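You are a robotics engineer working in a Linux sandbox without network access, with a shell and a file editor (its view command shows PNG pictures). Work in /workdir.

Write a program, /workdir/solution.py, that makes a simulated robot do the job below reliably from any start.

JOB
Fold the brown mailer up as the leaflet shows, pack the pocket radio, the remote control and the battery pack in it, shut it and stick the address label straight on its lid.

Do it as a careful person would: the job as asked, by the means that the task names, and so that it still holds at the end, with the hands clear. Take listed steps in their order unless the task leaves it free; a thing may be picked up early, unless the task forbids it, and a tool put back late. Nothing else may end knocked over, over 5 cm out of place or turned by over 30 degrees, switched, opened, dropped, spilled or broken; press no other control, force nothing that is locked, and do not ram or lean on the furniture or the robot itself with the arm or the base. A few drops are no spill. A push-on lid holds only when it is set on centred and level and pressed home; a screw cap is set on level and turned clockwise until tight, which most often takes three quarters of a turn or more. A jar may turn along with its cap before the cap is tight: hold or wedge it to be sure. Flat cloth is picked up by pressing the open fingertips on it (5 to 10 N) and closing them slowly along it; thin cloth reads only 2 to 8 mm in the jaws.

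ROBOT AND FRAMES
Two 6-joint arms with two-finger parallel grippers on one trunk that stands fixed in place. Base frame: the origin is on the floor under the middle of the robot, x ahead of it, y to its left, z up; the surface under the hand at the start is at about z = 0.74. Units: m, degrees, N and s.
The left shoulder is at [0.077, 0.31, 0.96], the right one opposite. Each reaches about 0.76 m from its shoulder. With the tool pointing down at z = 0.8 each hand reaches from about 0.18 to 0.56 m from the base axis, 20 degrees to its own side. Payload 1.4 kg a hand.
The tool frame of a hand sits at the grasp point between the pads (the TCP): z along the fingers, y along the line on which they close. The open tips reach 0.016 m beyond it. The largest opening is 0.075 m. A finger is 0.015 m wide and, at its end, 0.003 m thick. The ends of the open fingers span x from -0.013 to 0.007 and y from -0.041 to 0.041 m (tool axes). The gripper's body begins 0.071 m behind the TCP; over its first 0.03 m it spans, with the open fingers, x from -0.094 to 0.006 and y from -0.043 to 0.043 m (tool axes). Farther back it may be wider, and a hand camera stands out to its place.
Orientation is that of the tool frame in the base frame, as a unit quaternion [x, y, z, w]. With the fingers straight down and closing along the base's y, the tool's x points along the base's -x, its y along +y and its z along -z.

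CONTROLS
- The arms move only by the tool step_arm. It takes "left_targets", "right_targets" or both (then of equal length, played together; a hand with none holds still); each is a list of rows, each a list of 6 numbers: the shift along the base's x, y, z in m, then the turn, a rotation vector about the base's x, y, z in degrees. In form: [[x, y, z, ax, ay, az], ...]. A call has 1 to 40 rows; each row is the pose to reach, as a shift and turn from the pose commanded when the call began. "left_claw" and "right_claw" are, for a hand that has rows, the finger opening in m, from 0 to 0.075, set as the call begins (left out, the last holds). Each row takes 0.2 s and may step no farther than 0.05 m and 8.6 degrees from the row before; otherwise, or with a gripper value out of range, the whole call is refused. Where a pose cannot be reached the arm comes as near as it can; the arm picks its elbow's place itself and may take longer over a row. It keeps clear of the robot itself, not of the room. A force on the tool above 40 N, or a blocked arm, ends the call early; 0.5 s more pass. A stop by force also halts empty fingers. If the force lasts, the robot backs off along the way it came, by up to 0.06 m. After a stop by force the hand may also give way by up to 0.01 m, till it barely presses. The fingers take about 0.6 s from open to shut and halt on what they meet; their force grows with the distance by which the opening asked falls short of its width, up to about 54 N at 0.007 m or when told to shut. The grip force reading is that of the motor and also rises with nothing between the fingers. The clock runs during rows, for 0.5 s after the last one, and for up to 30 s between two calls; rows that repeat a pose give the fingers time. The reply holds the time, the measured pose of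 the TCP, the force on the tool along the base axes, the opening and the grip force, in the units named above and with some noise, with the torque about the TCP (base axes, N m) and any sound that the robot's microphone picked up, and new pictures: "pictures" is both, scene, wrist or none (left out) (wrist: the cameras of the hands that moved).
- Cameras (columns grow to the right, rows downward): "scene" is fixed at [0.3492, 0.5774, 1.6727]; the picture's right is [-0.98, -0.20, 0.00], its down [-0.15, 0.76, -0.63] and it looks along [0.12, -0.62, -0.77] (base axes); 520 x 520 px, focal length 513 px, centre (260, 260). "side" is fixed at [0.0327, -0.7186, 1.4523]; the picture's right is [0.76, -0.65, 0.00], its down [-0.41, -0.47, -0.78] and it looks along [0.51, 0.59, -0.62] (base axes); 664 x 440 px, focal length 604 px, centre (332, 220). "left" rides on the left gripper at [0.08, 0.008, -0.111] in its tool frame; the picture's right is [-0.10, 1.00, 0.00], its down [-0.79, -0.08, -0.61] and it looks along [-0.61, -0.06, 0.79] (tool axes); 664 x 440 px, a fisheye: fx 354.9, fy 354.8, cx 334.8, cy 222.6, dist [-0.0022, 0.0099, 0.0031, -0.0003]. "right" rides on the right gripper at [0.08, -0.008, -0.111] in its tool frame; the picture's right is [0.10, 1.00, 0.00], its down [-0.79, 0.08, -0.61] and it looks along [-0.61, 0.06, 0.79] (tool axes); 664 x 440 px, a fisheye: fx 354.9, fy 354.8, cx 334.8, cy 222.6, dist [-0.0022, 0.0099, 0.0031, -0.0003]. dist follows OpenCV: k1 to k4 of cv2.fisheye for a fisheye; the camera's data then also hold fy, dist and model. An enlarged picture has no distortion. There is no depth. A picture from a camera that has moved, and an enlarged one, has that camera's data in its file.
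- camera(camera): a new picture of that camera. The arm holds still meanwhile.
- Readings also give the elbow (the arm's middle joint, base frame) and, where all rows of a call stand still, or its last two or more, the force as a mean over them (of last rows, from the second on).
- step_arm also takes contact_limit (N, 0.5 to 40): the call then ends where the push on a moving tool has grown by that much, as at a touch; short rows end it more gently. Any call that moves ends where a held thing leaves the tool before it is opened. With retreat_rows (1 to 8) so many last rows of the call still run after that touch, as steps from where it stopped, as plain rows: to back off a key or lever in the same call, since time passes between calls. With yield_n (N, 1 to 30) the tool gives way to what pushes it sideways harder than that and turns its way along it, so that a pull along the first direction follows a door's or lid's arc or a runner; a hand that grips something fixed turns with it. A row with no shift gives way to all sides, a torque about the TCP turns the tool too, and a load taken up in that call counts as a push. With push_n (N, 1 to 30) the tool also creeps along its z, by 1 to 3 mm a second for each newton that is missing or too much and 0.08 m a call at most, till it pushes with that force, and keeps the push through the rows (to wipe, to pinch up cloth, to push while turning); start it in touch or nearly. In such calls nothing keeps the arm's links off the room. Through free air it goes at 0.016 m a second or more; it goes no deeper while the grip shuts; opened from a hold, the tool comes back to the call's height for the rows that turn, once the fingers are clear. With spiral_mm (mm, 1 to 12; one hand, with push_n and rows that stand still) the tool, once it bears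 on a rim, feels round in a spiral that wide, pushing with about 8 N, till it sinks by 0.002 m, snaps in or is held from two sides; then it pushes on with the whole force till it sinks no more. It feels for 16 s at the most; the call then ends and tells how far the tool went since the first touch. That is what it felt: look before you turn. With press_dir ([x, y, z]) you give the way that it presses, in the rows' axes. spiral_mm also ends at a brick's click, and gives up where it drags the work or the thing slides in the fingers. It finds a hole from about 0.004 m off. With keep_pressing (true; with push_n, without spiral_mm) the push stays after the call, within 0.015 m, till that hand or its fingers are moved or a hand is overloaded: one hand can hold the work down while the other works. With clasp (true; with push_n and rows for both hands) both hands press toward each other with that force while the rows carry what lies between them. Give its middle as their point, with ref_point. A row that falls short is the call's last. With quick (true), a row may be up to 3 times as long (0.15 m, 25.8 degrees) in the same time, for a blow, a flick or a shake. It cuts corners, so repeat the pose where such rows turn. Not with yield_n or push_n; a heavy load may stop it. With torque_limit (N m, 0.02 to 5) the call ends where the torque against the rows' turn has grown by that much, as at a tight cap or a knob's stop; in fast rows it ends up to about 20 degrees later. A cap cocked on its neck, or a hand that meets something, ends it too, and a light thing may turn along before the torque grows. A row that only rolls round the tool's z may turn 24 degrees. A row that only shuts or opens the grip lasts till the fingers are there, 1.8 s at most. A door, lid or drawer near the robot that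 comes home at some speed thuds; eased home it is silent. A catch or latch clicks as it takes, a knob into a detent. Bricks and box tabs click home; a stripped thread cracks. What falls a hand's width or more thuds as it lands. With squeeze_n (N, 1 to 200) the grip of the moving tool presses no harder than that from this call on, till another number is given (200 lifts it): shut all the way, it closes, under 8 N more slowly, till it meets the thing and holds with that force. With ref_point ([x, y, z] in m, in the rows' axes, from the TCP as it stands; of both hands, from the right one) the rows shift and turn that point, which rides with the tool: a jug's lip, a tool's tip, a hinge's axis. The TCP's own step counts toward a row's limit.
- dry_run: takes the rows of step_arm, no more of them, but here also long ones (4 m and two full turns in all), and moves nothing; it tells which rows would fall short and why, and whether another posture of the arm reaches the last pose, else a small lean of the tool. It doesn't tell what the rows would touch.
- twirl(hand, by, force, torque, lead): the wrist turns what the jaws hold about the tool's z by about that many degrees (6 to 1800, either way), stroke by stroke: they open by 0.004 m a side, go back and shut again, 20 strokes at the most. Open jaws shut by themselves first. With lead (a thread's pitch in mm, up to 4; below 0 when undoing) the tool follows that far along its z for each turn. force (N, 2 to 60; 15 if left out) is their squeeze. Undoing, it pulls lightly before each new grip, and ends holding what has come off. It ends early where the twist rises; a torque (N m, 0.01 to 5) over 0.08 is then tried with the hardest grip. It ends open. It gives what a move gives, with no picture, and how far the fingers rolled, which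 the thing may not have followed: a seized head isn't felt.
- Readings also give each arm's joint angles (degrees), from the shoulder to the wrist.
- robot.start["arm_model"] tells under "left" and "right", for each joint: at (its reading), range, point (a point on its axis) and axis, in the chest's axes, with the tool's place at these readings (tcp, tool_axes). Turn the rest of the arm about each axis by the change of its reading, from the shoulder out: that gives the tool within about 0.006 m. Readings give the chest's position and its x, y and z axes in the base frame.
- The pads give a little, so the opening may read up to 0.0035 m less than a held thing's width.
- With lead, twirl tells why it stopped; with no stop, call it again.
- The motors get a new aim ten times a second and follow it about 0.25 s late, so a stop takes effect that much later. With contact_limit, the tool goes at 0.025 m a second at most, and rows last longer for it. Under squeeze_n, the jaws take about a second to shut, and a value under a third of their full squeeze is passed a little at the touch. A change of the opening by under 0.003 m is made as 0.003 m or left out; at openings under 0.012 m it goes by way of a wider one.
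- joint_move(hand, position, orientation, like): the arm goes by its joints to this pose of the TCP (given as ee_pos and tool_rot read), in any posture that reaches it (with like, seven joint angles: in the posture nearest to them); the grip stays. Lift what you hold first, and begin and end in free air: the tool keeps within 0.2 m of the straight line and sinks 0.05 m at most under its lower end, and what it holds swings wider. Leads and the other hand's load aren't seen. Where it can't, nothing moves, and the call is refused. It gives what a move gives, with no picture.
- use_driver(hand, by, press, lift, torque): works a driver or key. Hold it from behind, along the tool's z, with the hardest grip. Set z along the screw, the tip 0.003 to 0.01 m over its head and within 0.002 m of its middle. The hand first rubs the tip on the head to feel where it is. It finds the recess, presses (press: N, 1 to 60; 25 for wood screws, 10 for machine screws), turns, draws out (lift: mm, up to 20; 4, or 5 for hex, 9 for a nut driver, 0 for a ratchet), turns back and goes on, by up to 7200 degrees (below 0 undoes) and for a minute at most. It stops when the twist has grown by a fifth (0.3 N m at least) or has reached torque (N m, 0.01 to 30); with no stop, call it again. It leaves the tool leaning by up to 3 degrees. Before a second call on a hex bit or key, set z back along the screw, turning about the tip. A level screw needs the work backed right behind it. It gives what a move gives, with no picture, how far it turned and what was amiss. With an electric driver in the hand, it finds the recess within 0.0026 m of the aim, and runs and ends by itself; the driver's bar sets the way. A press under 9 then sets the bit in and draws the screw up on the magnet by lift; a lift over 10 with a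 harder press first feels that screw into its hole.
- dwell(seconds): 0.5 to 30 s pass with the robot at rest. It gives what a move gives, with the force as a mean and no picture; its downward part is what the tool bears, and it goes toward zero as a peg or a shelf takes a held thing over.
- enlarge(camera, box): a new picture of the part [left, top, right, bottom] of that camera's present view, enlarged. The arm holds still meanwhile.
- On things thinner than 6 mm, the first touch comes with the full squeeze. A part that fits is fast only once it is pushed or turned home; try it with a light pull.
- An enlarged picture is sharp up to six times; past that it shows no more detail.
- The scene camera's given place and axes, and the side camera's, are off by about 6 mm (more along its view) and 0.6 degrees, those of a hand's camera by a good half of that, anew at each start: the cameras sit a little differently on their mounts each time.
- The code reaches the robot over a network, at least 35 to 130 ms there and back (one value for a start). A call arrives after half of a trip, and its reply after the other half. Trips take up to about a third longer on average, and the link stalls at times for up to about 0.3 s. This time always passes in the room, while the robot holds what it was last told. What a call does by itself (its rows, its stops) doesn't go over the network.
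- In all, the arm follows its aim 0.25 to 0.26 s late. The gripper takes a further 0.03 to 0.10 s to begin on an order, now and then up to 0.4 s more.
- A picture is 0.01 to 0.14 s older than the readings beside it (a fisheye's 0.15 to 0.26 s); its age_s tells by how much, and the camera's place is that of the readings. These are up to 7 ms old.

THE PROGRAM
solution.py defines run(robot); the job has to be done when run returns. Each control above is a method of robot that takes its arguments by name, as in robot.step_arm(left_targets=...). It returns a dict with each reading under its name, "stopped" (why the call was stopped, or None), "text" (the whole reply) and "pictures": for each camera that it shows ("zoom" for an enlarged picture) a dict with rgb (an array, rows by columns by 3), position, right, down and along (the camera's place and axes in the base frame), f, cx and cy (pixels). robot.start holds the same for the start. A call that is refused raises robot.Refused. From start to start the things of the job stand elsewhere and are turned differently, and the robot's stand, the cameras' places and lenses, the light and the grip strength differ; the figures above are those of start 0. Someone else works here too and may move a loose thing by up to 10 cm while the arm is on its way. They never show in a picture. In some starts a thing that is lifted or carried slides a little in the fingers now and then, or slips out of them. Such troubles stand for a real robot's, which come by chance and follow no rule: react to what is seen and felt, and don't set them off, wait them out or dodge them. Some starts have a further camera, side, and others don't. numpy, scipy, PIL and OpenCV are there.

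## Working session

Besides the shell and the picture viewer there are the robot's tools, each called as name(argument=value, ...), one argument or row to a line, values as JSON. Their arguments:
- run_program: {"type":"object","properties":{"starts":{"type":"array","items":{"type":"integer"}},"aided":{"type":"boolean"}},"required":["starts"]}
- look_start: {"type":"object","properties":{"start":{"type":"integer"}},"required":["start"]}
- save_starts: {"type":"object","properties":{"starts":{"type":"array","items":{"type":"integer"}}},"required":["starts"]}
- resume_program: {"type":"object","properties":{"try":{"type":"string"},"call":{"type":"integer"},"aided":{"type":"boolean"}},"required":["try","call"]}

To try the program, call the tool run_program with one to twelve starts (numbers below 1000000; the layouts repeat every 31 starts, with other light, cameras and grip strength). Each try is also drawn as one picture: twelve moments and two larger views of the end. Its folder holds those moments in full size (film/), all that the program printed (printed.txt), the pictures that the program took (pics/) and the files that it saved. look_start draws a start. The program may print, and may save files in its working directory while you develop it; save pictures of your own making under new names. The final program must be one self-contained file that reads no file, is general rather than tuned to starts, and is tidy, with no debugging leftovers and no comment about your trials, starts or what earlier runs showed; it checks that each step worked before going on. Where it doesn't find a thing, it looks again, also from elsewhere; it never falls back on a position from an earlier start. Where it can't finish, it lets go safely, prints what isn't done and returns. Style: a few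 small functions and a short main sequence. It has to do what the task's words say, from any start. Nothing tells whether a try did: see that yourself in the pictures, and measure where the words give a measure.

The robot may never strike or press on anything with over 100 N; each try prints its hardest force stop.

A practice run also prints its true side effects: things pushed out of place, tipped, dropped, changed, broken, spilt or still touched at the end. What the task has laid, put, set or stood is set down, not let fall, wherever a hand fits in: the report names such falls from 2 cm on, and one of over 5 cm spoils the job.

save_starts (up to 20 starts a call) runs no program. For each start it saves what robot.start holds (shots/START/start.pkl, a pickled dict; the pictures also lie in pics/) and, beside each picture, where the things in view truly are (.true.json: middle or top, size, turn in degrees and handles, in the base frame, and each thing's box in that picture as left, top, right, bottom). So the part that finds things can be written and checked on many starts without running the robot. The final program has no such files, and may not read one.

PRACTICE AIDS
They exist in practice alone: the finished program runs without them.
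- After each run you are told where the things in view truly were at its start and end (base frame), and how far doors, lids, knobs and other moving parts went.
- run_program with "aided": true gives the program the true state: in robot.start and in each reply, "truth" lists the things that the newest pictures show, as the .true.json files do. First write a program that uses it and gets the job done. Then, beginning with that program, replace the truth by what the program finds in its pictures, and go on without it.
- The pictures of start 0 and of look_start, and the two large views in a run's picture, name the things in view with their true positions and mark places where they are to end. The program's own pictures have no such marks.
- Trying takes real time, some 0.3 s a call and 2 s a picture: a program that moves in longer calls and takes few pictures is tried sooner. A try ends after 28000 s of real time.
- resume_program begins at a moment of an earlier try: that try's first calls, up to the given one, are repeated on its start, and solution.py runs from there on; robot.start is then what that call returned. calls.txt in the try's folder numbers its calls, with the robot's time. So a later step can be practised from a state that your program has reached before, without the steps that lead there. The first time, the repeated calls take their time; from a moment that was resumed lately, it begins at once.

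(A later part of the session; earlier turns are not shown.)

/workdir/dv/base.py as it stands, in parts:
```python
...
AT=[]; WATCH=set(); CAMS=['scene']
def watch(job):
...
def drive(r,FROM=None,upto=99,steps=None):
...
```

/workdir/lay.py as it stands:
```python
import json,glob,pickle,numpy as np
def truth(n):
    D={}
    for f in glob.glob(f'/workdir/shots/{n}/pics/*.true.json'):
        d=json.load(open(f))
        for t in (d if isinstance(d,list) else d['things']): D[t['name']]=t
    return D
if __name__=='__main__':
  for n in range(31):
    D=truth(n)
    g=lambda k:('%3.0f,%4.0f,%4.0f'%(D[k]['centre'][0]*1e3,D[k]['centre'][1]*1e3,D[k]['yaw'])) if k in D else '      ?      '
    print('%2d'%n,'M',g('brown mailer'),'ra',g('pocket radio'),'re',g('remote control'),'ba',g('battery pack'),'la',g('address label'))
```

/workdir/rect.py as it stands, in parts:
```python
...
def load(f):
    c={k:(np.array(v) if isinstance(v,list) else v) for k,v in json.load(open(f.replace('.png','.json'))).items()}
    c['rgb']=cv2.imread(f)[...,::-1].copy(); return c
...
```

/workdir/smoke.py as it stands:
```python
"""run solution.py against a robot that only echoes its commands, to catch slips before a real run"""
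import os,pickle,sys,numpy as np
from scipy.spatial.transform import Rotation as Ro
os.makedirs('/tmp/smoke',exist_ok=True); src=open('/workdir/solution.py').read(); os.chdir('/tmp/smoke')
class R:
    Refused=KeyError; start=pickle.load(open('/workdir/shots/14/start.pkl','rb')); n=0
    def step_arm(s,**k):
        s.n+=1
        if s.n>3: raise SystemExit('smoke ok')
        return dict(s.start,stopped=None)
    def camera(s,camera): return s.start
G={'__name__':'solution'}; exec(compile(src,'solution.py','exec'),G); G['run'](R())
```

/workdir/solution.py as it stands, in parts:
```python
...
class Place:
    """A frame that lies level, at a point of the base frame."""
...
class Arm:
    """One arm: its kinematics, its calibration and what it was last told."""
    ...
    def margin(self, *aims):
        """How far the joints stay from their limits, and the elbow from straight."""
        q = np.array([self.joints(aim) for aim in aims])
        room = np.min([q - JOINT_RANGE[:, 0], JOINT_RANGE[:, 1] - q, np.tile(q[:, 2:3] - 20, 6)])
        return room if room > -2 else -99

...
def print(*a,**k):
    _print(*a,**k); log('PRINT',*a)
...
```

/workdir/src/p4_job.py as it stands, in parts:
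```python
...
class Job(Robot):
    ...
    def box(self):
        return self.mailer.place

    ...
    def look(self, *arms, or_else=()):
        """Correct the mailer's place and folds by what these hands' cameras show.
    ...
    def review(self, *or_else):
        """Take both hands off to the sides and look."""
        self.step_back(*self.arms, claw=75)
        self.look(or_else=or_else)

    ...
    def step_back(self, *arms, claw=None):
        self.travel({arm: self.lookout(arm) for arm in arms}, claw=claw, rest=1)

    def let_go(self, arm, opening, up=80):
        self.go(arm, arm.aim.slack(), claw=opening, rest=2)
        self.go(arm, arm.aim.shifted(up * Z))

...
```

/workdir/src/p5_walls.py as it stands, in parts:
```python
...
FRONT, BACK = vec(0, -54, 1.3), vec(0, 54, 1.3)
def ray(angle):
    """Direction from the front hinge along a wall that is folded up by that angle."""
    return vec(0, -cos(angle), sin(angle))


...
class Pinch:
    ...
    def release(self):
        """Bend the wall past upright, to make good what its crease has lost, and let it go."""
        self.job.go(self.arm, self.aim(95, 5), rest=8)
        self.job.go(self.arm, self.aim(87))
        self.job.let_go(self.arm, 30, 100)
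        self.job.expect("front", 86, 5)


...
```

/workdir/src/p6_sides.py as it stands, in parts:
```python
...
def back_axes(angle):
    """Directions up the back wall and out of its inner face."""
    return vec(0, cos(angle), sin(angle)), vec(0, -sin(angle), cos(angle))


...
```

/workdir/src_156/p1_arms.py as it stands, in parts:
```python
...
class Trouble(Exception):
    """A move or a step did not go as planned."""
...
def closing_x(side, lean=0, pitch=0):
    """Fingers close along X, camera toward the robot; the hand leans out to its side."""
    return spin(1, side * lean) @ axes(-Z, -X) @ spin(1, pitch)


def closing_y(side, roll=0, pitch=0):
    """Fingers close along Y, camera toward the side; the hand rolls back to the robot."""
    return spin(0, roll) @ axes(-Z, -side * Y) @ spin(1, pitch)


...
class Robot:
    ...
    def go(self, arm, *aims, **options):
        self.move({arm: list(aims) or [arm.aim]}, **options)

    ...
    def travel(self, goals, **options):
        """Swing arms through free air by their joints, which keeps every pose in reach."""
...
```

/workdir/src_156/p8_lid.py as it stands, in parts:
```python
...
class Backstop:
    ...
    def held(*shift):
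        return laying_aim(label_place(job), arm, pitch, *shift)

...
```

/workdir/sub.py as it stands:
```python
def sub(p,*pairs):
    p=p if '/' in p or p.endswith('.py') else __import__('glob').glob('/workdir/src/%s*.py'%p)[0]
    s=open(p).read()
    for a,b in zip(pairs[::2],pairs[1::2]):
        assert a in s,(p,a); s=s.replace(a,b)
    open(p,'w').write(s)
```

```bash
cd /workdir && cp src_156/p6_sides.py src/p6_sides.py && python3 - <<'E'
from sub import sub
sub('p6','''    """Take the upright front wall between the fingers."""
    angle = job.fold["front"]

    def aim(radius):
        return job.box.aim(FRONT + arm.side * 55 * X + radius * ray(angle), closing_y(arm.side, 90 - angle, -26))

    job.travel''','''    """Take the upright front wall between the fingers; over from the other hand, if that still holds it."""
    angle, held, job.held = job.fold["front"], job.held, None

    def aim(radius):
        return job.box.aim(FRONT + arm.side * 55 * X + radius * ray(angle), closing_y(arm.side, 90 - angle, -26))

    if held and held.arm is arm:
        return held
    job.travel''')
sub('p6','''        raise Trouble("the fingers missed the front wall")
''','''        raise Trouble("the fingers missed the front wall")
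    if held:
        job.let_go(held.arm, 30, 100)
        job.step_back(held.arm, claw=75)
''')
sub('p6','''    pinch.release()
    job.review({name: 0})
''','''    if job.fold["back"] < 44:       # let go, the mailer would tip onto its sagging lid
        job.step_back(arm, claw=75)
        job.look(arm, or_else=[{name: 0}])
        job.held = pinch
    else:
        pinch.release()
        job.review({name: 0})
''')
sub('p6','''    start = job.fold["back"]

    def aim(wall, push=0, back=0, x=97):
        (up, inward), tool = back_axes(wall), closing_x(1, 0, 39 - wall)
''','''    start = job.fold["back"]

    def aim(wall, push=0, back=0, x=97):
        (up, inward), tool = back_axes(wall), closing_x(1, 0, 39 - wall - max(0, 44 - start))
''')
sub('p4','self.edge, self.views, self.last_taken = None, [], None','self.edge, self.views, self.held, self.last_taken = None, [], None, None')
sub('p9','''clear of the mailer."""
''','''clear of the mailer."""
    job.held = None
''')
E
cat > dv/w.py <<'E'
_fbe=fold_back_ear
SIDES=('left',)
def fold_back_ear(job,arm,more):
    _fbe(job,arm,more)
    if arm.name not in SIDES: return
    def aim(a,gap=3):
        up,inw=back_axes(a); return job.box.aim(BACK+arm.side*55*X+72*up+gap*inw,closing_x(arm.side,20,-35))
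    job.travel({arm:aim(47,60)}); job.go(arm,*[aim(a) for a in (50,40,30,22,19)],step=8,rest=8); watch(job)
    job.go(arm,aim(40),aim(47,60),step=15); watch(job)
def run(r):
    WATCH.update({'grab_front','hold_back_ear'}); CAMS[:]=['scene','side']; AT[:]=[]
    drive(r,FROM='158',upto=6)
E
./b w
```

```text
2044 solution.py
```

resume_program(
  try="158_start1050",
  call=140,
  aided=true,
)

```text
start 1050: the program ran to its end; ended at 301 s after 41 calls; force stops 0; side effects: ml box front is still touched; picture: runs/168_start1050/film.png
truly, at the start (base frame, m): brown mailer middle [0.314, 0.035, 0.741], turned -102.0 degrees; pocket radio middle [0.297, 0.339, 0.748], turned -110.0 degrees; brown mailer inside top [0.318, 0.034, 0.743], turned -102.0 degrees; remote control middle [0.382, 0.385, 0.748], turned -90.0 degrees; battery pack middle [0.446, 0.337, 0.748], turned -91.0 degrees; address label middle [0.393, -0.326, 0.815], turned -84.0 degrees; brown mailer front wall middle [0.228, 0.053, 0.741], turned to 0.0 degrees (shut 90.0, open 0.0); brown mailer right outer wall middle [0.286, -0.095, 0.741], turned to -0.0 degrees (shut 90.0, open 0.0); brown mailer right front ear middle [0.204, -0.063, 0.741], turned to -0.0 degrees (shut 90.0, open 0.0); brown mailer right wall top middle [0.278, -0.131, 0.741], turned to 0.0 degrees (shut 90.0, open 0.0); brown mailer back wall middle [0.4, 0.016, 0.741], turned to -0.0 degrees (shut 90.0, open 0.0); brown mailer right back ear middle [0.373, -0.1, 0.741], turned to 0.0 degrees (shut 90.0, open 0.0); brown mailer left inner wall middle [0.358, 0.237, 0.741], turned to 0.0 degrees (shut 90.0, open 0.0); brown mailer left wall top middle [0.35, 0.201, 0.741], turned to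 0.0 degrees (shut 90.0, open 0.0); brown mailer right inner wall middle [0.27, -0.167, 0.741], turned to 0.0 degrees (shut 90.0, open 0.0); brown mailer left front ear middle [0.254, 0.169, 0.741], turned to -0.0 degrees (shut 90.0, open 0.0)
truly, at the end (base frame, m): brown mailer middle [0.402, -0.016, 0.742], turned -94.0 degrees; pocket radio middle [0.297, 0.339, 0.748], turned -110.0 degrees; brown mailer inside top [0.406, -0.016, 0.743], turned -94.0 degrees; remote control middle [0.382, 0.385, 0.748], turned -90.0 degrees; battery pack middle [0.446, 0.337, 0.748], turned -91.0 degrees; brown mailer right front ear middle [0.322, -0.125, 0.772], turned to -38.2 degrees (shut 90.0, open 0.0); brown mailer front wall middle [0.344, -0.013, 0.775], turned to 83.5 degrees (shut 90.0, open 0.0); brown mailer right outer wall middle [0.393, -0.148, 0.742], turned to 0.5 degrees (shut 90.0, open 0.0); brown mailer left inner wall middle [0.413, 0.161, 0.815], turned to 1.3 degrees (shut 90.0, open 0.0); brown mailer right wall top middle [0.391, -0.186, 0.742], turned to 0.1 degrees (shut 90.0, open 0.0); brown mailer left wall top middle [0.411, 0.135, 0.789], turned to 1.3 degrees (shut 90.0, open 0.0); brown mailer right back ear middle [0.475, -0.14, 0.76], turned to 0.2 degrees (shut 90.0, open 0.0); brown mailer back wall middle [0.484, -0.021, 0.761], turned to 34.1 degrees (shut 90.0, open 0.0); brown mailer left front ear middle [0.374, 0.081, 0.777], turned to 88.2 degrees (shut 90.0, open 0.0); brown mailer right inner wall middle [0.389, -0.222, 0.743], turned to -0.0 degrees (shut 90.0, open 0.0); brown mailer left outer wall middle [0.409, 0.107, 0.764], turned to 41.9 degrees (shut 90.0, open 0.0)
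truly, parts that move: brown mailer front wall turns from 90 (shut) to 0 (open) degrees: 0 at the start, 0 to 94 on the way, 83.5 at the end; brown mailer right outer wall turns from 90 (shut) to 0 (open) degrees: -0 at the start, -0 to 0.7 on the way, 0.5 at the end; brown mailer right front ear turns from 90 (shut) to 0 (open) degrees: -0 at the start, -38.3 to -0 on the way, -38.2 at the end; brown mailer right wall top turns from 90 (shut) to 0 (open) degrees: 0 at the start, -0.1 to 0.1 on the way, 0.1 at the end; brown mailer back wall turns from 90 (shut) to 0 (open) degrees: -0 at the start, -0 to 49.1 on the way, 34.1 at the end; brown mailer right back ear turns from 90 (shut) to 0 (open) degrees: 0 at the start, 0 to 0.2 on the way, 0.2 at the end; brown mailer left inner wall turns from 90 (shut) to 0 (open) degrees: 0 at the start, -0.1 to 12.1 on the way, 1.3 at the end; brown mailer left wall top turns from 90 (shut) to 0 (open) degrees: 0 at the start, -0.2 to 12.8 on the way, 1.3 at the end
Traceback (most recent call last):
  File "solution.py", line 2023, in drive
    job.link.dwell(seconds=.5); marks.append((job.link.last['time_s'],k+1,job.link.n,dump(job),job.link.last['left_ee_pos'])); log('MARK',k+1,'call',job.link.n,'t',job.link.last['time_s'],'real %.0f'%(time.time()-t0),'pics',job.link.pics)
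                                                                                     ~~~~^^^^^
  File "solution.py", line 1957, in dump
    try: return pickle.dumps({k:v for k,v in job.__dict__.items() if k!='views'})
                ~~~~~~~~~~~~^^^^^^^^^^^^^^^^^^^^^^^^^^^^^^^^^^^^^^^^^^^^^^^^^^^^^
_pickle.PicklingError: Can't pickle <class '<run_path>.View'>: import of module '<run_path>' failed
```

```bash
cd /workdir && cat b; grep -rn "k!='views'" --include=*.py dv dev.py | cut -c1-160; sed -i "s/if k!='views'/if k not in ('views','held')/" $(grep -rln "k!='views'" --include=*.py dv dev.py); ./b w; grep -c "'views','held'" solution.py
```

```text
#!/bin/bash
# ./b        -> final solution.py ;  ./b NAME -> with dv/base.py and dv/NAME.py appended
cd /workdir; cat src/p*.py > solution.py
if [ -n "$1" ]; then cat dv/base.py dv/$1.py >> solution.py; fi
python3 -m pyflakes solution.py 2>/dev/null | grep -v "redefinition\|unused" | head; python3 -c "import ast;ast.parse(open('solution.py').read())"; wc -l solution.py
dv/base.py:33:    try: return pickle.dumps({k:v for k,v in job.__dict__.items() if k!='views'})
2044 solution.py
1
```

resume_program(
  try="158_start1050",
  call=140,
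  aided=true,
)

```text
start 1050: the program ran to its end; ended at 446 s after 111 calls; force stops 0; side effects: none; picture: runs/169_start1050/film.png
truly, at the start (base frame, m): brown mailer middle [0.314, 0.035, 0.741], turned -102.0 degrees; pocket radio middle [0.297, 0.339, 0.748], turned -110.0 degrees; brown mailer inside top [0.318, 0.034, 0.743], turned -102.0 degrees; remote control middle [0.382, 0.385, 0.748], turned -90.0 degrees; battery pack middle [0.446, 0.337, 0.748], turned -91.0 degrees; address label middle [0.393, -0.326, 0.815], turned -84.0 degrees; brown mailer front wall middle [0.228, 0.053, 0.741], turned to 0.0 degrees (shut 90.0, open 0.0); brown mailer right outer wall middle [0.286, -0.095, 0.741], turned to -0.0 degrees (shut 90.0, open 0.0); brown mailer right front ear middle [0.204, -0.063, 0.741], turned to -0.0 degrees (shut 90.0, open 0.0); brown mailer right wall top middle [0.278, -0.131, 0.741], turned to 0.0 degrees (shut 90.0, open 0.0); brown mailer back wall middle [0.4, 0.016, 0.741], turned to -0.0 degrees (shut 90.0, open 0.0); brown mailer right back ear middle [0.373, -0.1, 0.741], turned to 0.0 degrees (shut 90.0, open 0.0); brown mailer left inner wall middle [0.358, 0.237, 0.741], turned to 0.0 degrees (shut 90.0, open 0.0); brown mailer left wall top middle [0.35, 0.201, 0.741], turned to 0.0 degrees (shut 90.0, open 0.0); brown mailer right inner wall middle [0.27, -0.167, 0.741], turned to 0.0 degrees (shut 90.0, open 0.0); brown mailer left front ear middle [0.254, 0.169, 0.741], turned to -0.0 degrees (shut 90.0, open 0.0)
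truly, at the end (base frame, m): brown mailer middle [0.363, 0.064, 0.775], turned -91.0 degrees; pocket radio middle [0.297, 0.339, 0.748], turned -110.0 degrees; brown mailer inside top [0.367, 0.064, 0.774], turned -91.0 degrees; remote control middle [0.382, 0.385, 0.748], turned -90.0 degrees; battery pack middle [0.446, 0.337, 0.748], turned -91.0 degrees; address label middle [0.393, -0.326, 0.815], turned -84.0 degrees; brown mailer right inner wall middle [0.409, -0.111, 0.836], turned to 1.2 degrees (shut 90.0, open 0.0); brown mailer left inner wall middle [0.409, 0.243, 0.831], turned to 1.1 degrees (shut 90.0, open 0.0); brown mailer left wall top middle [0.394, 0.216, 0.811], turned to 1.1 degrees (shut 90.0, open 0.0); brown mailer right wall top middle [0.393, -0.086, 0.815], turned to 1.1 degrees (shut 90.0, open 0.0); brown mailer left front ear middle [0.357, 0.159, 0.828], turned to 88.0 degrees (shut 90.0, open 0.0); brown mailer left outer wall middle [0.378, 0.188, 0.792], turned to 40.3 degrees (shut 90.0, open 0.0); brown mailer right front ear middle [0.355, -0.033, 0.828], turned to 86.8 degrees (shut 90.0, open 0.0); brown mailer right outer wall middle [0.377, -0.059, 0.794], turned to 45.0 degrees (shut 90.0, open 0.0); brown mailer left back ear middle [0.439, 0.162, 0.765], turned to 80.5 degrees (shut 90.0, open 0.0); brown mailer right back ear middle [0.437, -0.036, 0.765], turned to 81.3 degrees (shut 90.0, open 0.0)
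truly, parts that move: brown mailer front wall turns from 90 (shut) to 0 (open) degrees: 0 at the start, 0 to 94 on the way, 77 at the end; brown mailer right outer wall turns from 90 (shut) to 0 (open) degrees: -0 at the start, -0 to 91.8 on the way, 45 at the end; brown mailer right front ear turns from 90 (shut) to 0 (open) degrees: -0 at the start, -38.3 to 163.9 on the way, 86.8 at the end; brown mailer right wall top turns from 90 (shut) to 0 (open) degrees: 0 at the start, -0.1 to 9.2 on the way, 1.1 at the end; brown mailer back wall turns from 90 (shut) to 0 (open) degrees: -0 at the start, -0 to 49.1 on the way, 35.2 at the end; brown mailer right back ear turns from 90 (shut) to 0 (open) degrees: 0 at the start, 0 to 148.4 on the way, 81.3 at the end; brown mailer left inner wall turns from 90 (shut) to 0 (open) degrees: 0 at the start, -0.1 to 12.4 on the way, 1.1 at the end; brown mailer left wall top turns from 90 (shut) to 0 (open) degrees: 0 at the start, -0.2 to 13.1 on the way, 1.1 at the end
lock_left: the right arm can't reach [463. -54. 915.]
lock_left: the mailer does not look as it should
lock_left: the mailer does not look as it should
lock_left: the mailer does not look as it should
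lock_left: the mailer does not look as it should
FAILED 4 lock_left lock_left failed
```

```bash
cd /workdir && ./b >/dev/null && ls shots | head -3; cat > t4.py <<'E'
import pickle,glob,numpy as np
from solution import *
import solution as S
for f in sorted(glob.glob('shots/*/start.pkl'))[:3]:
    st=pickle.load(open(f,'rb')); arm=Arm('right',st)
    print(f)
    for bx,by in (400,-20),(400,50),(420,50),(440,50):
        box=Place(bx,by,-90); out=[]
        for start in 28,34,40,45,49:
            r=[]
            for tilt in 44,46,48,50,52:
                def aim(wall,back=0,x=97):
                    (up,inward),tool=back_axes(wall),closing_x(1,0,39-wall-max(0,tilt-start))
                    return box.aim(BACK+arm.side*x*X+42*up+24*inward-back*tool[:,2],tool)
                r.append(min(arm.margin(aim(start,b,104)) for b in (130,50,0)))
            out.append(f"{start}:"+",".join("%.0f"%v for v in r))
        print(bx,by," ".join(out))
    break
E
python3 t4.py; W=170 ./lg 169_start1050 | tail -32 | cut -c1-170
```

```text
0
1
10
shots/0/start.pkl
400 -20 28:9,14,19,23,27 34:9,14,19,23,27 40:10,15,19,23,27 45:13,15,19,23,27 49:22,22,22,23,27
400 50 28:-99,3,10,15,20 34:-99,4,10,15,20 40:-99,5,11,16,20 45:3,6,12,16,21 49:15,15,15,17,21
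420 50 28:-99,-99,0,10,16 34:-99,-99,2,10,16 40:-99,-99,4,11,17 45:-99,-99,6,12,17 49:10,10,10,13,18
440 50 28:-99,-99,-99,-99,9 34:-99,-99,-99,-99,10 40:-99,-99,-99,2,11 45:-99,-99,-99,4,12 49:0,0,0,6,13
STEP 2 fold_left
LOOK 0 #150 steady:1068<slide:1062<fold_side:1288 m0.94 [395. 0.1 -90.] > [395. -0.1 -90.2] err [0. -0.1 -0.2] fr=83>82(83) ba=51>50(49) Lfrea=-38>-38(-41) Rfrea=-36>-36(
LOOK 1 #157 steady:1068<fold_side:1297 m0.95 [395. -0.1 -90.2] > [397.6 -1.3 -91.5] err [-0.4 0.7 -0.5] fr=82>80(83) ba=50>51(49) Lfrea=80>80(88) Rfrea=-36>-36(-38)
EAR left front ear 84 88.2
LOOK 2 #169 steady:1068<fold_side:1297 m0.95 [397.6 -1.3 -91.5] > [399.2 -1.1 -91.4] err [1.2 0.9 -0.4] fr=80>79(83) ba=51>35(32) Lfrea=84>84(88) Rfrea=-36>-36(-38) Lbaea
EAR left back ear 81 None
LOOK 3 #177 fold_side:1306 m0.91 [399.2 -1.1 -91.4] > [402.6 -11.1 -93.3] err [-0.4 4.9 -0.3] fr=79>81(83) ba=35>35(34) Lfrea=84>84(88) Rfrea=-36>-36(-38) Lbaea=81>81(?) 
MARK 3 call 178 t 300.8 real 64 pics 9
STEP 3 fold_right
LOOK 4 #194 steady:1068<slide:1062<fold_side:1288 m0.95 [395. 140. -90.] > [391.6 135.7 -90.1] err [0.6 -0.3 -0.1] fr=83>82(84) ba=35>37(35) Lfrea=84>84(88) Rfrea=-36>-36
LOOK 5 #201 steady:1068<fold_side:1297 m0.96 [391.6 135.7 -90.1] > [391.3 136. -90.] err [0.3 -1. 0.] fr=82>82(83) ba=37>38(35) Lfrea=84>84(88) Rfrea=80>80(87) Lbaea=81>8
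EAR right front ear 87 86.8
LOOK 6 #208 steady:1068<fold_side:1297 m0.93 [391.3 136. -90.] > [380.2 157.9 -88.6] err [6.2 -7.1 -0.6] fr=82>81(86) ba=38>39(36) Lfrea=84>84(88) Rfrea=87>87(87) Lbaea=8
EAR right back ear 45 None
LOOK 7 #215 steady:1068<fold_side:1297 m0.78 [380.2 157.9 -88.6] > [374. 172.3 -88.1] err [1. 8.3 0.9] fr=81>72(84) ba=39>35(32) Lfrea=84>84(88) Rfrea=87>87(87) Lbaea=81>
EAR right back ear 87 None
LOOK 8 #223 fold_side:1306 m0.93 [374. 172.3 -88.1] > [374.6 179.3 -87.] err [0.6 6.3 1.] fr=72>71(83) ba=35>37(35) Lfrea=84>84(88) Rfrea=87>87(87) Lbaea=81>81(80) Rbaea=
MARK 4 call 224 t 386.1 real 144 pics 20
STEP 4 lock_left
LOOK 9 #231 steady:1068<slide:1062<hold_back_ear:1370<lock_side:1417 m0.88 [400. 50. -90.] > [399.4 48.7 -88.9] err [0.4 2.7 1.1] fr=85>85(85) ba=37>35(?) Lfrea=84>84(88)
PRINT lock_left: the right arm can't reach [463. -54. 915.]
LOOK 10 #239 m0.46 [399.4 48.7 -88.9] > [399.4 48.7 -88.9] err [36.4 -15.3 2.1] fr=85>85(?) ba=35>35(?) Lfrea=84>84(88) Rfrea=87>87(87) Lbaea=81>81(80) Rbaea=87>87(81) Lo
PRINT lock_left: the mailer does not look as it should
LOOK 11 #242 m0.45 [399.4 48.7 -88.9] > [399.4 48.7 -88.9] err [36.4 -15.3 2.1] fr=85>85(?) ba=35>35(?) Lfrea=84>84(88) Rfrea=87>87(87) Lbaea=81>81(80) Rbaea=87>87(81) Lo
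PRINT lock_left: the mailer does not look as it should
LOOK 12 #245 m0.45 [399.4 48.7 -88.9] > [399.4 48.7 -88.9] err [36.4 -15.3 2.1] fr=85>85(?) ba=35>35(?) Lfrea=84>84(88) Rfrea=87>87(87) Lbaea=81>81(80) Rbaea=87>87(81) Lo
PRINT lock_left: the mailer does not look as it should
LOOK 13 #248 m0.44 [399.4 48.7 -88.9] > [399.4 48.7 -88.9] err [36.4 -15.3 2.1] fr=85>85(?) ba=35>35(?) Lfrea=84>84(88) Rfrea=87>87(87) Lbaea=81>81(80) Rbaea=87>87(81) Lo
PRINT lock_left: the mailer does not look as it should
PRINT FAILED 4 lock_left lock_left failed
FAILED lock_left failed
END [363. 64. -91.] Rin=1 Lin=1 Lto=1 Rto=1 Lfrea=88 Lou=40 Rfrea=87 Rou=45 Lbaea=80 Rbaea=81 adla[389. 37. 75.]+7 pora[-274. -71. 8.]-19 reco[-321. 13. 8.]+1 bapa[-274. 
```

```bash
cd /workdir && python3 - <<'E'
from sub import sub
sub('p6','''    start = job.fold["back"]

    def aim(wall, push=0, back=0, x=97):
        (up, inward), tool = back_axes(wall), closing_x(1, 0, 39 - wall - max(0, 44 - start))
''','''    def aim(wall, push=0, back=0, x=97):
        (up, inward), tool = back_axes(wall), closing_x(1, 0, 39 - wall - tilt)
''')
sub('p6','''    job.travel({arm: aim(start, back=130, x=104)}, claw=35)
''','''    start = job.fold["back"]
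    for tilt in range(0, 27, 2):        # the hand may not be able to lean back as far as the wall does
        if arm.margin(aim(start, back=130, x=104)) > 6:
            break
    job.travel({arm: aim(start, back=130, x=104)}, claw=35)
''')
E
./b w; sed -n '/^def hold_back_ear/,/^def hold_side/p' src/p6_sides.py
```

```text
2046 solution.py
def hold_back_ear(job, arm):
    """Draw the back wall upright by its folded ear; returns the aim that holds it firmly there."""
    def aim(wall, push=0, back=0, x=97):
        (up, inward), tool = back_axes(wall), closing_x(1, 0, 39 - wall - tilt)
        return job.box.aim(BACK + arm.side * x * X + 42 * up + 24 * inward - back * tool[:, 2], tool, (0, 0, -push),
                           (0, -arm.side * push / 25, 0))

    pinch = grab_front(job, job.other(arm))
    pinch.slide(max(400, job.fold["x"]), np.clip(job.fold["y"], -20, 50), -90, 85)
    start = job.fold["back"]
    for tilt in range(0, 27, 2):        # the hand may not be able to lean back as far as the wall does
        if arm.margin(aim(start, back=130, x=104)) > 6:
            break
    job.travel({arm: aim(start, back=130, x=104)}, claw=35)
    job.go(arm, aim(start, back=50, x=104), aim(start, x=104), step=20)
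    job.go(arm, aim(start, x=100), claw=0, squeeze=200, rest=3)
    if arm.opening < 1:
        raise Trouble("the fingers missed the back ear")
    job.go(arm, *[aim(wall, 14 * share) for wall, share in np.linspace((start, 0), (82, 1), 8)[1:]], rest=2)
    job.expect("back", 82, 6)
    pinch.release()
    job.step_back(pinch.arm, claw=75)
    job.look(pinch.arm)
    return aim(88 + (82 - job.fold["back"]) / 2, 16)


def hold_side(job, arm, place, push):
```

resume_program(
  try="158_start1050",
  call=140,
  aided=true,
)

```text
start 1050: the program ran to its end; ended at 498 s after 182 calls; force stops 0; side effects: none; picture: runs/170_start1050/film.png
truly, at the start (base frame, m): brown mailer middle [0.314, 0.035, 0.741], turned -102.0 degrees; pocket radio middle [0.297, 0.339, 0.748], turned -110.0 degrees; brown mailer inside top [0.318, 0.034, 0.743], turned -102.0 degrees; remote control middle [0.382, 0.385, 0.748], turned -90.0 degrees; battery pack middle [0.446, 0.337, 0.748], turned -91.0 degrees; address label middle [0.393, -0.326, 0.815], turned -84.0 degrees; brown mailer front wall middle [0.228, 0.053, 0.741], turned to 0.0 degrees (shut 90.0, open 0.0); brown mailer right outer wall middle [0.286, -0.095, 0.741], turned to -0.0 degrees (shut 90.0, open 0.0); brown mailer right front ear middle [0.204, -0.063, 0.741], turned to -0.0 degrees (shut 90.0, open 0.0); brown mailer right wall top middle [0.278, -0.131, 0.741], turned to 0.0 degrees (shut 90.0, open 0.0); brown mailer back wall middle [0.4, 0.016, 0.741], turned to -0.0 degrees (shut 90.0, open 0.0); brown mailer right back ear middle [0.373, -0.1, 0.741], turned to 0.0 degrees (shut 90.0, open 0.0); brown mailer left inner wall middle [0.358, 0.237, 0.741], turned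 to 0.0 degrees (shut 90.0, open 0.0); brown mailer left wall top middle [0.35, 0.201, 0.741], turned to 0.0 degrees (shut 90.0, open 0.0); brown mailer right inner wall middle [0.27, -0.167, 0.741], turned to 0.0 degrees (shut 90.0, open 0.0); brown mailer left front ear middle [0.254, 0.169, 0.741], turned to -0.0 degrees (shut 90.0, open 0.0)
truly, at the end (base frame, m): brown mailer middle [0.393, 0.141, 0.741], turned -90.0 degrees; pocket radio middle [0.297, 0.339, 0.748], turned -110.0 degrees; brown mailer inside top [0.397, 0.141, 0.743], turned -90.0 degrees; remote control middle [0.382, 0.385, 0.748], turned -90.0 degrees; battery pack middle [0.446, 0.337, 0.748], turned -91.0 degrees; address label middle [0.393, -0.326, 0.815], turned -84.0 degrees; brown mailer left lid wing middle [0.446, 0.252, 0.862], turned to 0.8 degrees (shut 90.0, open 0.0); brown mailer left wall top middle [0.394, 0.236, 0.81], turned to 84.6 degrees (shut 90.0, open 0.0); brown mailer left front ear middle [0.363, 0.236, 0.774], turned to 89.5 degrees (shut 90.0, open 0.0); brown mailer left outer wall middle [0.394, 0.239, 0.776], turned to 89.6 degrees (shut 90.0, open 0.0); brown mailer left inner wall middle [0.394, 0.232, 0.777], turned to 95.2 degrees (shut 90.0, open 0.0); brown mailer left back ear middle [0.424, 0.236, 0.774], turned to 89.5 degrees (shut 90.0, open 0.0); brown mailer tuck flap middle [0.442, 0.14, 0.945], turned to 0.0 degrees (shut 90.0, open 0.0); brown mailer lid middle [0.446, 0.14, 0.862], turned to 3.3 degrees (shut 90.0, open 0.0); brown mailer front wall middle [0.338, 0.141, 0.775], turned to 89.1 degrees (shut 90.0, open 0.0); brown mailer right lid wing middle [0.445, 0.028, 0.862], turned to 0.1 degrees (shut 90.0, open 0.0)
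truly, parts that move: brown mailer front wall turns from 90 (shut) to 0 (open) degrees: 0 at the start, 0 to 94 on the way, 89.1 at the end; brown mailer right outer wall turns from 90 (shut) to 0 (open) degrees: -0 at the start, -0 to 90.4 on the way, 89.6 at the end; brown mailer right front ear turns from 90 (shut) to 0 (open) degrees: -0 at the start, -38.3 to 164.1 on the way, 89.5 at the end; brown mailer right wall top turns from 90 (shut) to 0 (open) degrees: 0 at the start, -0.8 to 99.6 on the way, 85.4 at the end; brown mailer back wall turns from 90 (shut) to 0 (open) degrees: -0 at the start, -0 to 88.5 on the way, 88.5 at the end; brown mailer right back ear turns from 90 (shut) to 0 (open) degrees: 0 at the start, 0 to 151 on the way, 89.5 at the end; brown mailer left inner wall turns from 90 (shut) to 0 (open) degrees: 0 at the start, 0 to 110.2 on the way, 95.2 at the end; brown mailer left wall top turns from 90 (shut) to 0 (open) degrees: 0 at the start, -0.1 to 98.6 on the way, 84.6 at the end
all done 319 calls
```

```bash
cd /workdir && ./b && python3 unused.py; python3 smoke.py 2>&1 | tail -3; grep -n -i -E "truth|trial|debug|start [0-9]|run [0-9]|open\(|pickle|imwrite|\.save" solution.py | head; grep -n "print(" solution.py; cp solution.py cand_171.py
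```

```text
1926 solution.py
def run
smoke ok
574:            trials = [{**state, name: state[name] + k * size * spread[name]} for k in range(-4, 5)]
575:            state = max(trials, key=lambda s: cover(s) - 12 * ((s[name] - sheet.state[name]) / spread[name]) ** 2)
1895:            print(f"{step.__name__}: {trouble}")
1924:            print("not done:", ", ".join(step.__name__ for step in list(STEPS)[done:]))
1926:    print("the mailer is folded, packed, shut and labelled")
```

run_program(
  starts=[1046,1047,1048,1051,1052,1053,1054,1055,1056,1057,1058,1059],
)

```text
start 1046: the program ran to its end; ended at 897 s after 497 calls; force stops 0; side effects: none; picture: runs/171_start1046/film.png
truly, at the start (base frame, m): brown mailer middle [0.301, -0.111, 0.741], turned -71.0 degrees; pocket radio middle [0.288, 0.216, 0.748], turned -76.0 degrees; brown mailer inside top [0.304, -0.11, 0.743], turned -71.0 degrees; remote control middle [0.412, 0.271, 0.748], turned -91.0 degrees; battery pack middle [0.483, 0.208, 0.748], turned -53.0 degrees; address label middle [0.428, -0.467, 0.815], turned -94.0 degrees; brown mailer right outer wall middle [0.344, -0.236, 0.741], turned to -0.0 degrees (shut 90.0, open 0.0); brown mailer right back ear middle [0.421, -0.195, 0.741], turned to 0.0 degrees (shut 90.0, open 0.0); brown mailer right wall top middle [0.356, -0.272, 0.741], turned to 0.0 degrees (shut 90.0, open 0.0); brown mailer back wall middle [0.384, -0.082, 0.741], turned to -0.0 degrees (shut 90.0, open 0.0); brown mailer right front ear middle [0.258, -0.252, 0.741], turned to -0.0 degrees (shut 90.0, open 0.0); brown mailer right inner wall middle [0.368, -0.306, 0.741], turned to 0.0 degrees (shut 90.0, open 0.0); brown mailer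 right lid wing middle [0.502, -0.16, 0.741], turned to 0.0 degrees (shut 90.0, open 0.0); brown mailer front wall middle [0.218, -0.14, 0.741], turned to -0.0 degrees (shut 90.0, open 0.0); brown mailer lid middle [0.466, -0.054, 0.741], turned to -0.0 degrees (shut 90.0, open 0.0); brown mailer left back ear middle [0.344, 0.03, 0.741], turned to 0.0 degrees (shut 90.0, open 0.0)
truly, at the end (base frame, m): brown mailer middle [0.438, -0.001, 0.741], turned -70.0 degrees; pocket radio middle [0.442, 0.004, 0.751], turned -70.0 degrees; remote control middle [0.443, 0.003, 0.767], turned -71.0 degrees; battery pack middle [0.447, 0.003, 0.782], turned -70.0 degrees; address label middle [0.442, -0.012, 0.809], turned -71.0 degrees; brown mailer left wall top middle [0.405, 0.089, 0.81], turned to 83.9 degrees (shut 90.0, open 0.0); brown mailer right wall top middle [0.471, -0.09, 0.81], turned to 84.3 degrees (shut 90.0, open 0.0); brown mailer right front ear middle [0.442, -0.1, 0.774], turned to 89.5 degrees (shut 90.0, open 0.0); brown mailer left outer wall middle [0.404, 0.092, 0.776], turned to 89.6 degrees (shut 90.0, open 0.0); brown mailer left lid wing middle [0.41, 0.082, 0.782], turned to 89.1 degrees (shut 90.0, open 0.0); brown mailer left inner wall middle [0.407, 0.085, 0.777], turned to 95.4 degrees (shut 90.0, open 0.0); brown mailer left back ear middle [0.433, 0.099, 0.774], turned to 89.5 degrees (shut 90.0, open 0.0); brown mailer left front ear middle [0.377, 0.078, 0.774], turned to 89.5 degrees (shut 90.0, open 0.0); brown mailer right outer wall middle [0.472, -0.093, 0.776], turned to 89.6 degrees (shut 90.0, open 0.0); brown mailer right lid wing middle [0.47, -0.082, 0.782], turned to 89.1 degrees (shut 90.0, open 0.0); brown mailer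 right inner wall middle [0.469, -0.086, 0.777], turned to 95.0 degrees (shut 90.0, open 0.0)
truly, parts that move: brown mailer right outer wall turns from 90 (shut) to 0 (open) degrees: -0 at the start, -0 to 90.4 on the way, 89.6 at the end; brown mailer right back ear turns from 90 (shut) to 0 (open) degrees: 0 at the start, 0 to 146.1 on the way, 89.5 at the end; brown mailer right wall top turns from 90 (shut) to 0 (open) degrees: 0 at the start, -0.1 to 99.4 on the way, 84.3 at the end; brown mailer back wall turns from 90 (shut) to 0 (open) degrees: -0 at the start, -0.1 to 108.5 on the way, 91.1 at the end; brown mailer right front ear turns from 90 (shut) to 0 (open) degrees: -0 at the start, -71 to 165.1 on the way, 89.5 at the end; brown mailer right inner wall turns from 90 (shut) to 0 (open) degrees: 0 at the start, -0.1 to 110.9 on the way, 95 at the end; brown mailer right lid wing turns from 90 (shut) to 0 (open) degrees: 0 at the start, 0 to 101.8 on the way, 89.1 at the end; brown mailer front wall turns from 90 (shut) to 0 (open) degrees: -0 at the start, -0 to 160.7 on the way, 89.3 at the end
the mailer is folded, packed, shut and labelled

start 1047: the program ran to its end; ended at 913 s after 510 calls; force stops 0; side effects: none; picture: runs/171_start1047/film.png
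truly, at the start (base frame, m): brown mailer middle [0.317, -0.011, 0.741], turned -109.0 degrees; pocket radio middle [0.273, 0.306, 0.748], turned -81.0 degrees; brown mailer inside top [0.321, -0.012, 0.743], turned -109.0 degrees; remote control middle [0.365, 0.38, 0.748], turned -86.0 degrees; battery pack middle [0.452, 0.289, 0.748], turned -108.0 degrees; address label middle [0.383, -0.373, 0.815], turned -63.0 degrees; brown mailer right outer wall middle [0.274, -0.136, 0.741], turned to -0.0 degrees (shut 90.0, open 0.0); brown mailer front wall middle [0.234, 0.018, 0.741], turned to 0.0 degrees (shut 90.0, open 0.0); brown mailer right front ear middle [0.196, -0.095, 0.741], turned to -0.0 degrees (shut 90.0, open 0.0); brown mailer left inner wall middle [0.384, 0.184, 0.741], turned to 0.0 degrees (shut 90.0, open 0.0); brown mailer left wall top middle [0.372, 0.15, 0.741], turned to 0.0 degrees (shut 90.0, open 0.0); brown mailer right wall top middle [0.261, -0.171, 0.741], turned to 0.0 degrees (shut 90.0, open 0.0); brown mailer left front ear middle [0.274, 0.13, 0.741], turned to -0.0 degrees (shut 90.0, open 0.0); brown mailer right back ear middle [0.36, -0.151, 0.741], turned to 0.0 degrees (shut 90.0, open 0.0); brown mailer back wall middle [0.4, -0.04, 0.741], turned to -0.0 degrees (shut 90.0, open 0.0); brown mailer left outer wall middle [0.36, 0.114, 0.741], turned to -0.0 degrees (shut 90.0, open 0.0)
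truly, at the end (base frame, m): brown mailer middle [0.435, 0.006, 0.741], turned -69.0 degrees; brown mailer inside top [0.439, 0.008, 0.743], turned -69.0 degrees; address label middle [0.44, -0.012, 0.809], turned -69.0 degrees; brown mailer left wall top middle [0.401, 0.095, 0.81], turned to 84.7 degrees (shut 90.0, open 0.0); brown mailer right wall top middle [0.469, -0.083, 0.81], turned to 84.3 degrees (shut 90.0, open 0.0); brown mailer left outer wall middle [0.4, 0.098, 0.776], turned to 89.6 degrees (shut 90.0, open 0.0); brown mailer right front ear middle [0.44, -0.093, 0.774], turned to 89.5 degrees (shut 90.0, open 0.0); brown mailer left lid wing middle [0.405, 0.089, 0.782], turned to 89.1 degrees (shut 90.0, open 0.0); brown mailer left inner wall middle [0.402, 0.092, 0.777], turned to 94.6 degrees (shut 90.0, open 0.0); brown mailer left back ear middle [0.428, 0.106, 0.774], turned to 89.5 degrees (shut 90.0, open 0.0); brown mailer left front ear middle [0.373, 0.084, 0.774], turned to 89.5 degrees (shut 90.0, open 0.0); brown mailer right outer wall middle [0.47, -0.086, 0.776], turned to 89.6 degrees (shut 90.0, open 0.0); brown mailer right lid wing middle [0.467, -0.075, 0.782], turned to 89.1 degrees (shut 90.0, open 0.0); brown mailer right inner wall middle [0.467, -0.079, 0.777], turned to 95.0 degrees (shut 90.0, open 0.0); brown mailer right back ear middle [0.496, -0.072, 0.774], turned to 89.5 degrees (shut 90.0, open 0.0); label feeder middle [0.416, -0.356, 0.777], turned -63.0 degrees
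truly, parts that move: brown mailer right outer wall turns from 90 (shut) to 0 (open) degrees: -0 at the start, -6.1 to 90.4 on the way, 89.6 at the end; brown mailer front wall turns from 90 (shut) to 0 (open) degrees: 0 at the start, -2.4 to 160.8 on the way, 89.3 at the end; brown mailer right front ear turns from 90 (shut) to 0 (open) degrees: -0 at the start, -72.1 to 164.3 on the way, 89.5 at the end; brown mailer left inner wall turns from 90 (shut) to 0 (open) degrees: 0 at the start, 0 to 111.1 on the way, 94.6 at the end; brown mailer left wall top turns from 90 (shut) to 0 (open) degrees: 0 at the start, 0 to 98.9 on the way, 84.7 at the end; brown mailer right wall top turns from 90 (shut) to 0 (open) degrees: 0 at the start, -2.9 to 99.5 on the way, 84.3 at the end; brown mailer left front ear turns from 90 (shut) to 0 (open) degrees: -0 at the start, -76.8 to 164.4 on the way, 89.5 at the end; brown mailer right back ear turns from 90 (shut) to 0 (open) degrees: 0 at the start, 0 to 145.2 on the way, 89.5 at the end
the mailer is folded, packed, shut and labelled

start 1048: the program ran to its end; ended at 887 s after 490 calls; force stops 0; side effects: none; picture: runs/171_start1048/film.png
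truly, at the start (base frame, m): brown mailer middle [0.397, 0.04, 0.741], turned -98.0 degrees; pocket radio middle [0.418, 0.331, 0.748], turned -92.0 degrees; brown mailer inside top [0.401, 0.039, 0.743], turned -98.0 degrees; remote control middle [0.498, 0.332, 0.748], turned -75.0 degrees; battery pack middle [0.587, 0.335, 0.748], turned -108.0 degrees; address label middle [0.505, -0.324, 0.815], turned -126.0 degrees; brown mailer left front ear middle [0.328, 0.169, 0.741], turned to -0.0 degrees (shut 90.0, open 0.0); brown mailer left wall top middle [0.421, 0.208, 0.741], turned to 0.0 degrees (shut 90.0, open 0.0); brown mailer left inner wall middle [0.426, 0.244, 0.741], turned to 0.0 degrees (shut 90.0, open 0.0); brown mailer left outer wall middle [0.416, 0.171, 0.741], turned to -0.0 degrees (shut 90.0, open 0.0); label feeder middle [0.535, -0.346, 0.777], turned -126.0 degrees; brown mailer front wall middle [0.311, 0.052, 0.741], turned to -0.0 degrees (shut 90.0, open 0.0); brown mailer left back ear middle [0.5, 0.145, 0.741], turned to 0.0 degrees (shut 90.0, open 0.0); brown mailer right inner wall middle [0.368, -0.165, 0.741], turned to 0.0 degrees (shut 90.0, open 0.0); duster middle [0.545, -0.572, 0.761], its own corners [[0.621, -0.52, 0.741], [0.626, -0.598, 0.741], [0.47, -0.607, 0.741], [0.574, -0.53, 0.768]], 23% lying open; brown mailer right wall top middle [0.374, -0.129, 0.741], turned to 0.0 degrees (shut 90.0, open 0.0)
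truly, at the end (base frame, m): brown mailer middle [0.415, 0.006, 0.741], turned -109.0 degrees; pocket radio middle [0.422, 0.003, 0.751], turned -110.0 degrees; brown mailer inside top [0.419, 0.004, 0.743], turned -109.0 degrees; remote control middle [0.423, 0.007, 0.767], turned -110.0 degrees; battery pack middle [0.425, 0.007, 0.782], turned 158.0 degrees; address label middle [0.41, -0.016, 0.809], turned -109.0 degrees; brown mailer right wall top middle [0.384, -0.084, 0.81], turned to 85.8 degrees (shut 90.0, open 0.0); brown mailer left wall top middle [0.446, 0.096, 0.81], turned to 85.0 degrees (shut 90.0, open 0.0); brown mailer left front ear middle [0.417, 0.105, 0.774], turned to 89.5 degrees (shut 90.0, open 0.0); brown mailer right outer wall middle [0.383, -0.088, 0.776], turned to 89.6 degrees (shut 90.0, open 0.0); brown mailer right lid wing middle [0.388, -0.078, 0.782], turned to 89.1 degrees (shut 90.0, open 0.0); brown mailer right back ear middle [0.412, -0.094, 0.774], turned to 89.5 degrees (shut 90.0, open 0.0); brown mailer right inner wall middle [0.386, -0.081, 0.777], turned to 93.6 degrees (shut 90.0, open 0.0); brown mailer left outer wall middle [0.447, 0.099, 0.776], turned to 89.6 degrees (shut 90.0, open 0.0); brown mailer right front ear middle [0.355, -0.075, 0.774], turned to 89.5 degrees (shut 90.0, open 0.0); brown mailer left lid wing middle [0.445, 0.088, 0.782], turned to 89.1 degrees (shut 90.0, open 0.0)
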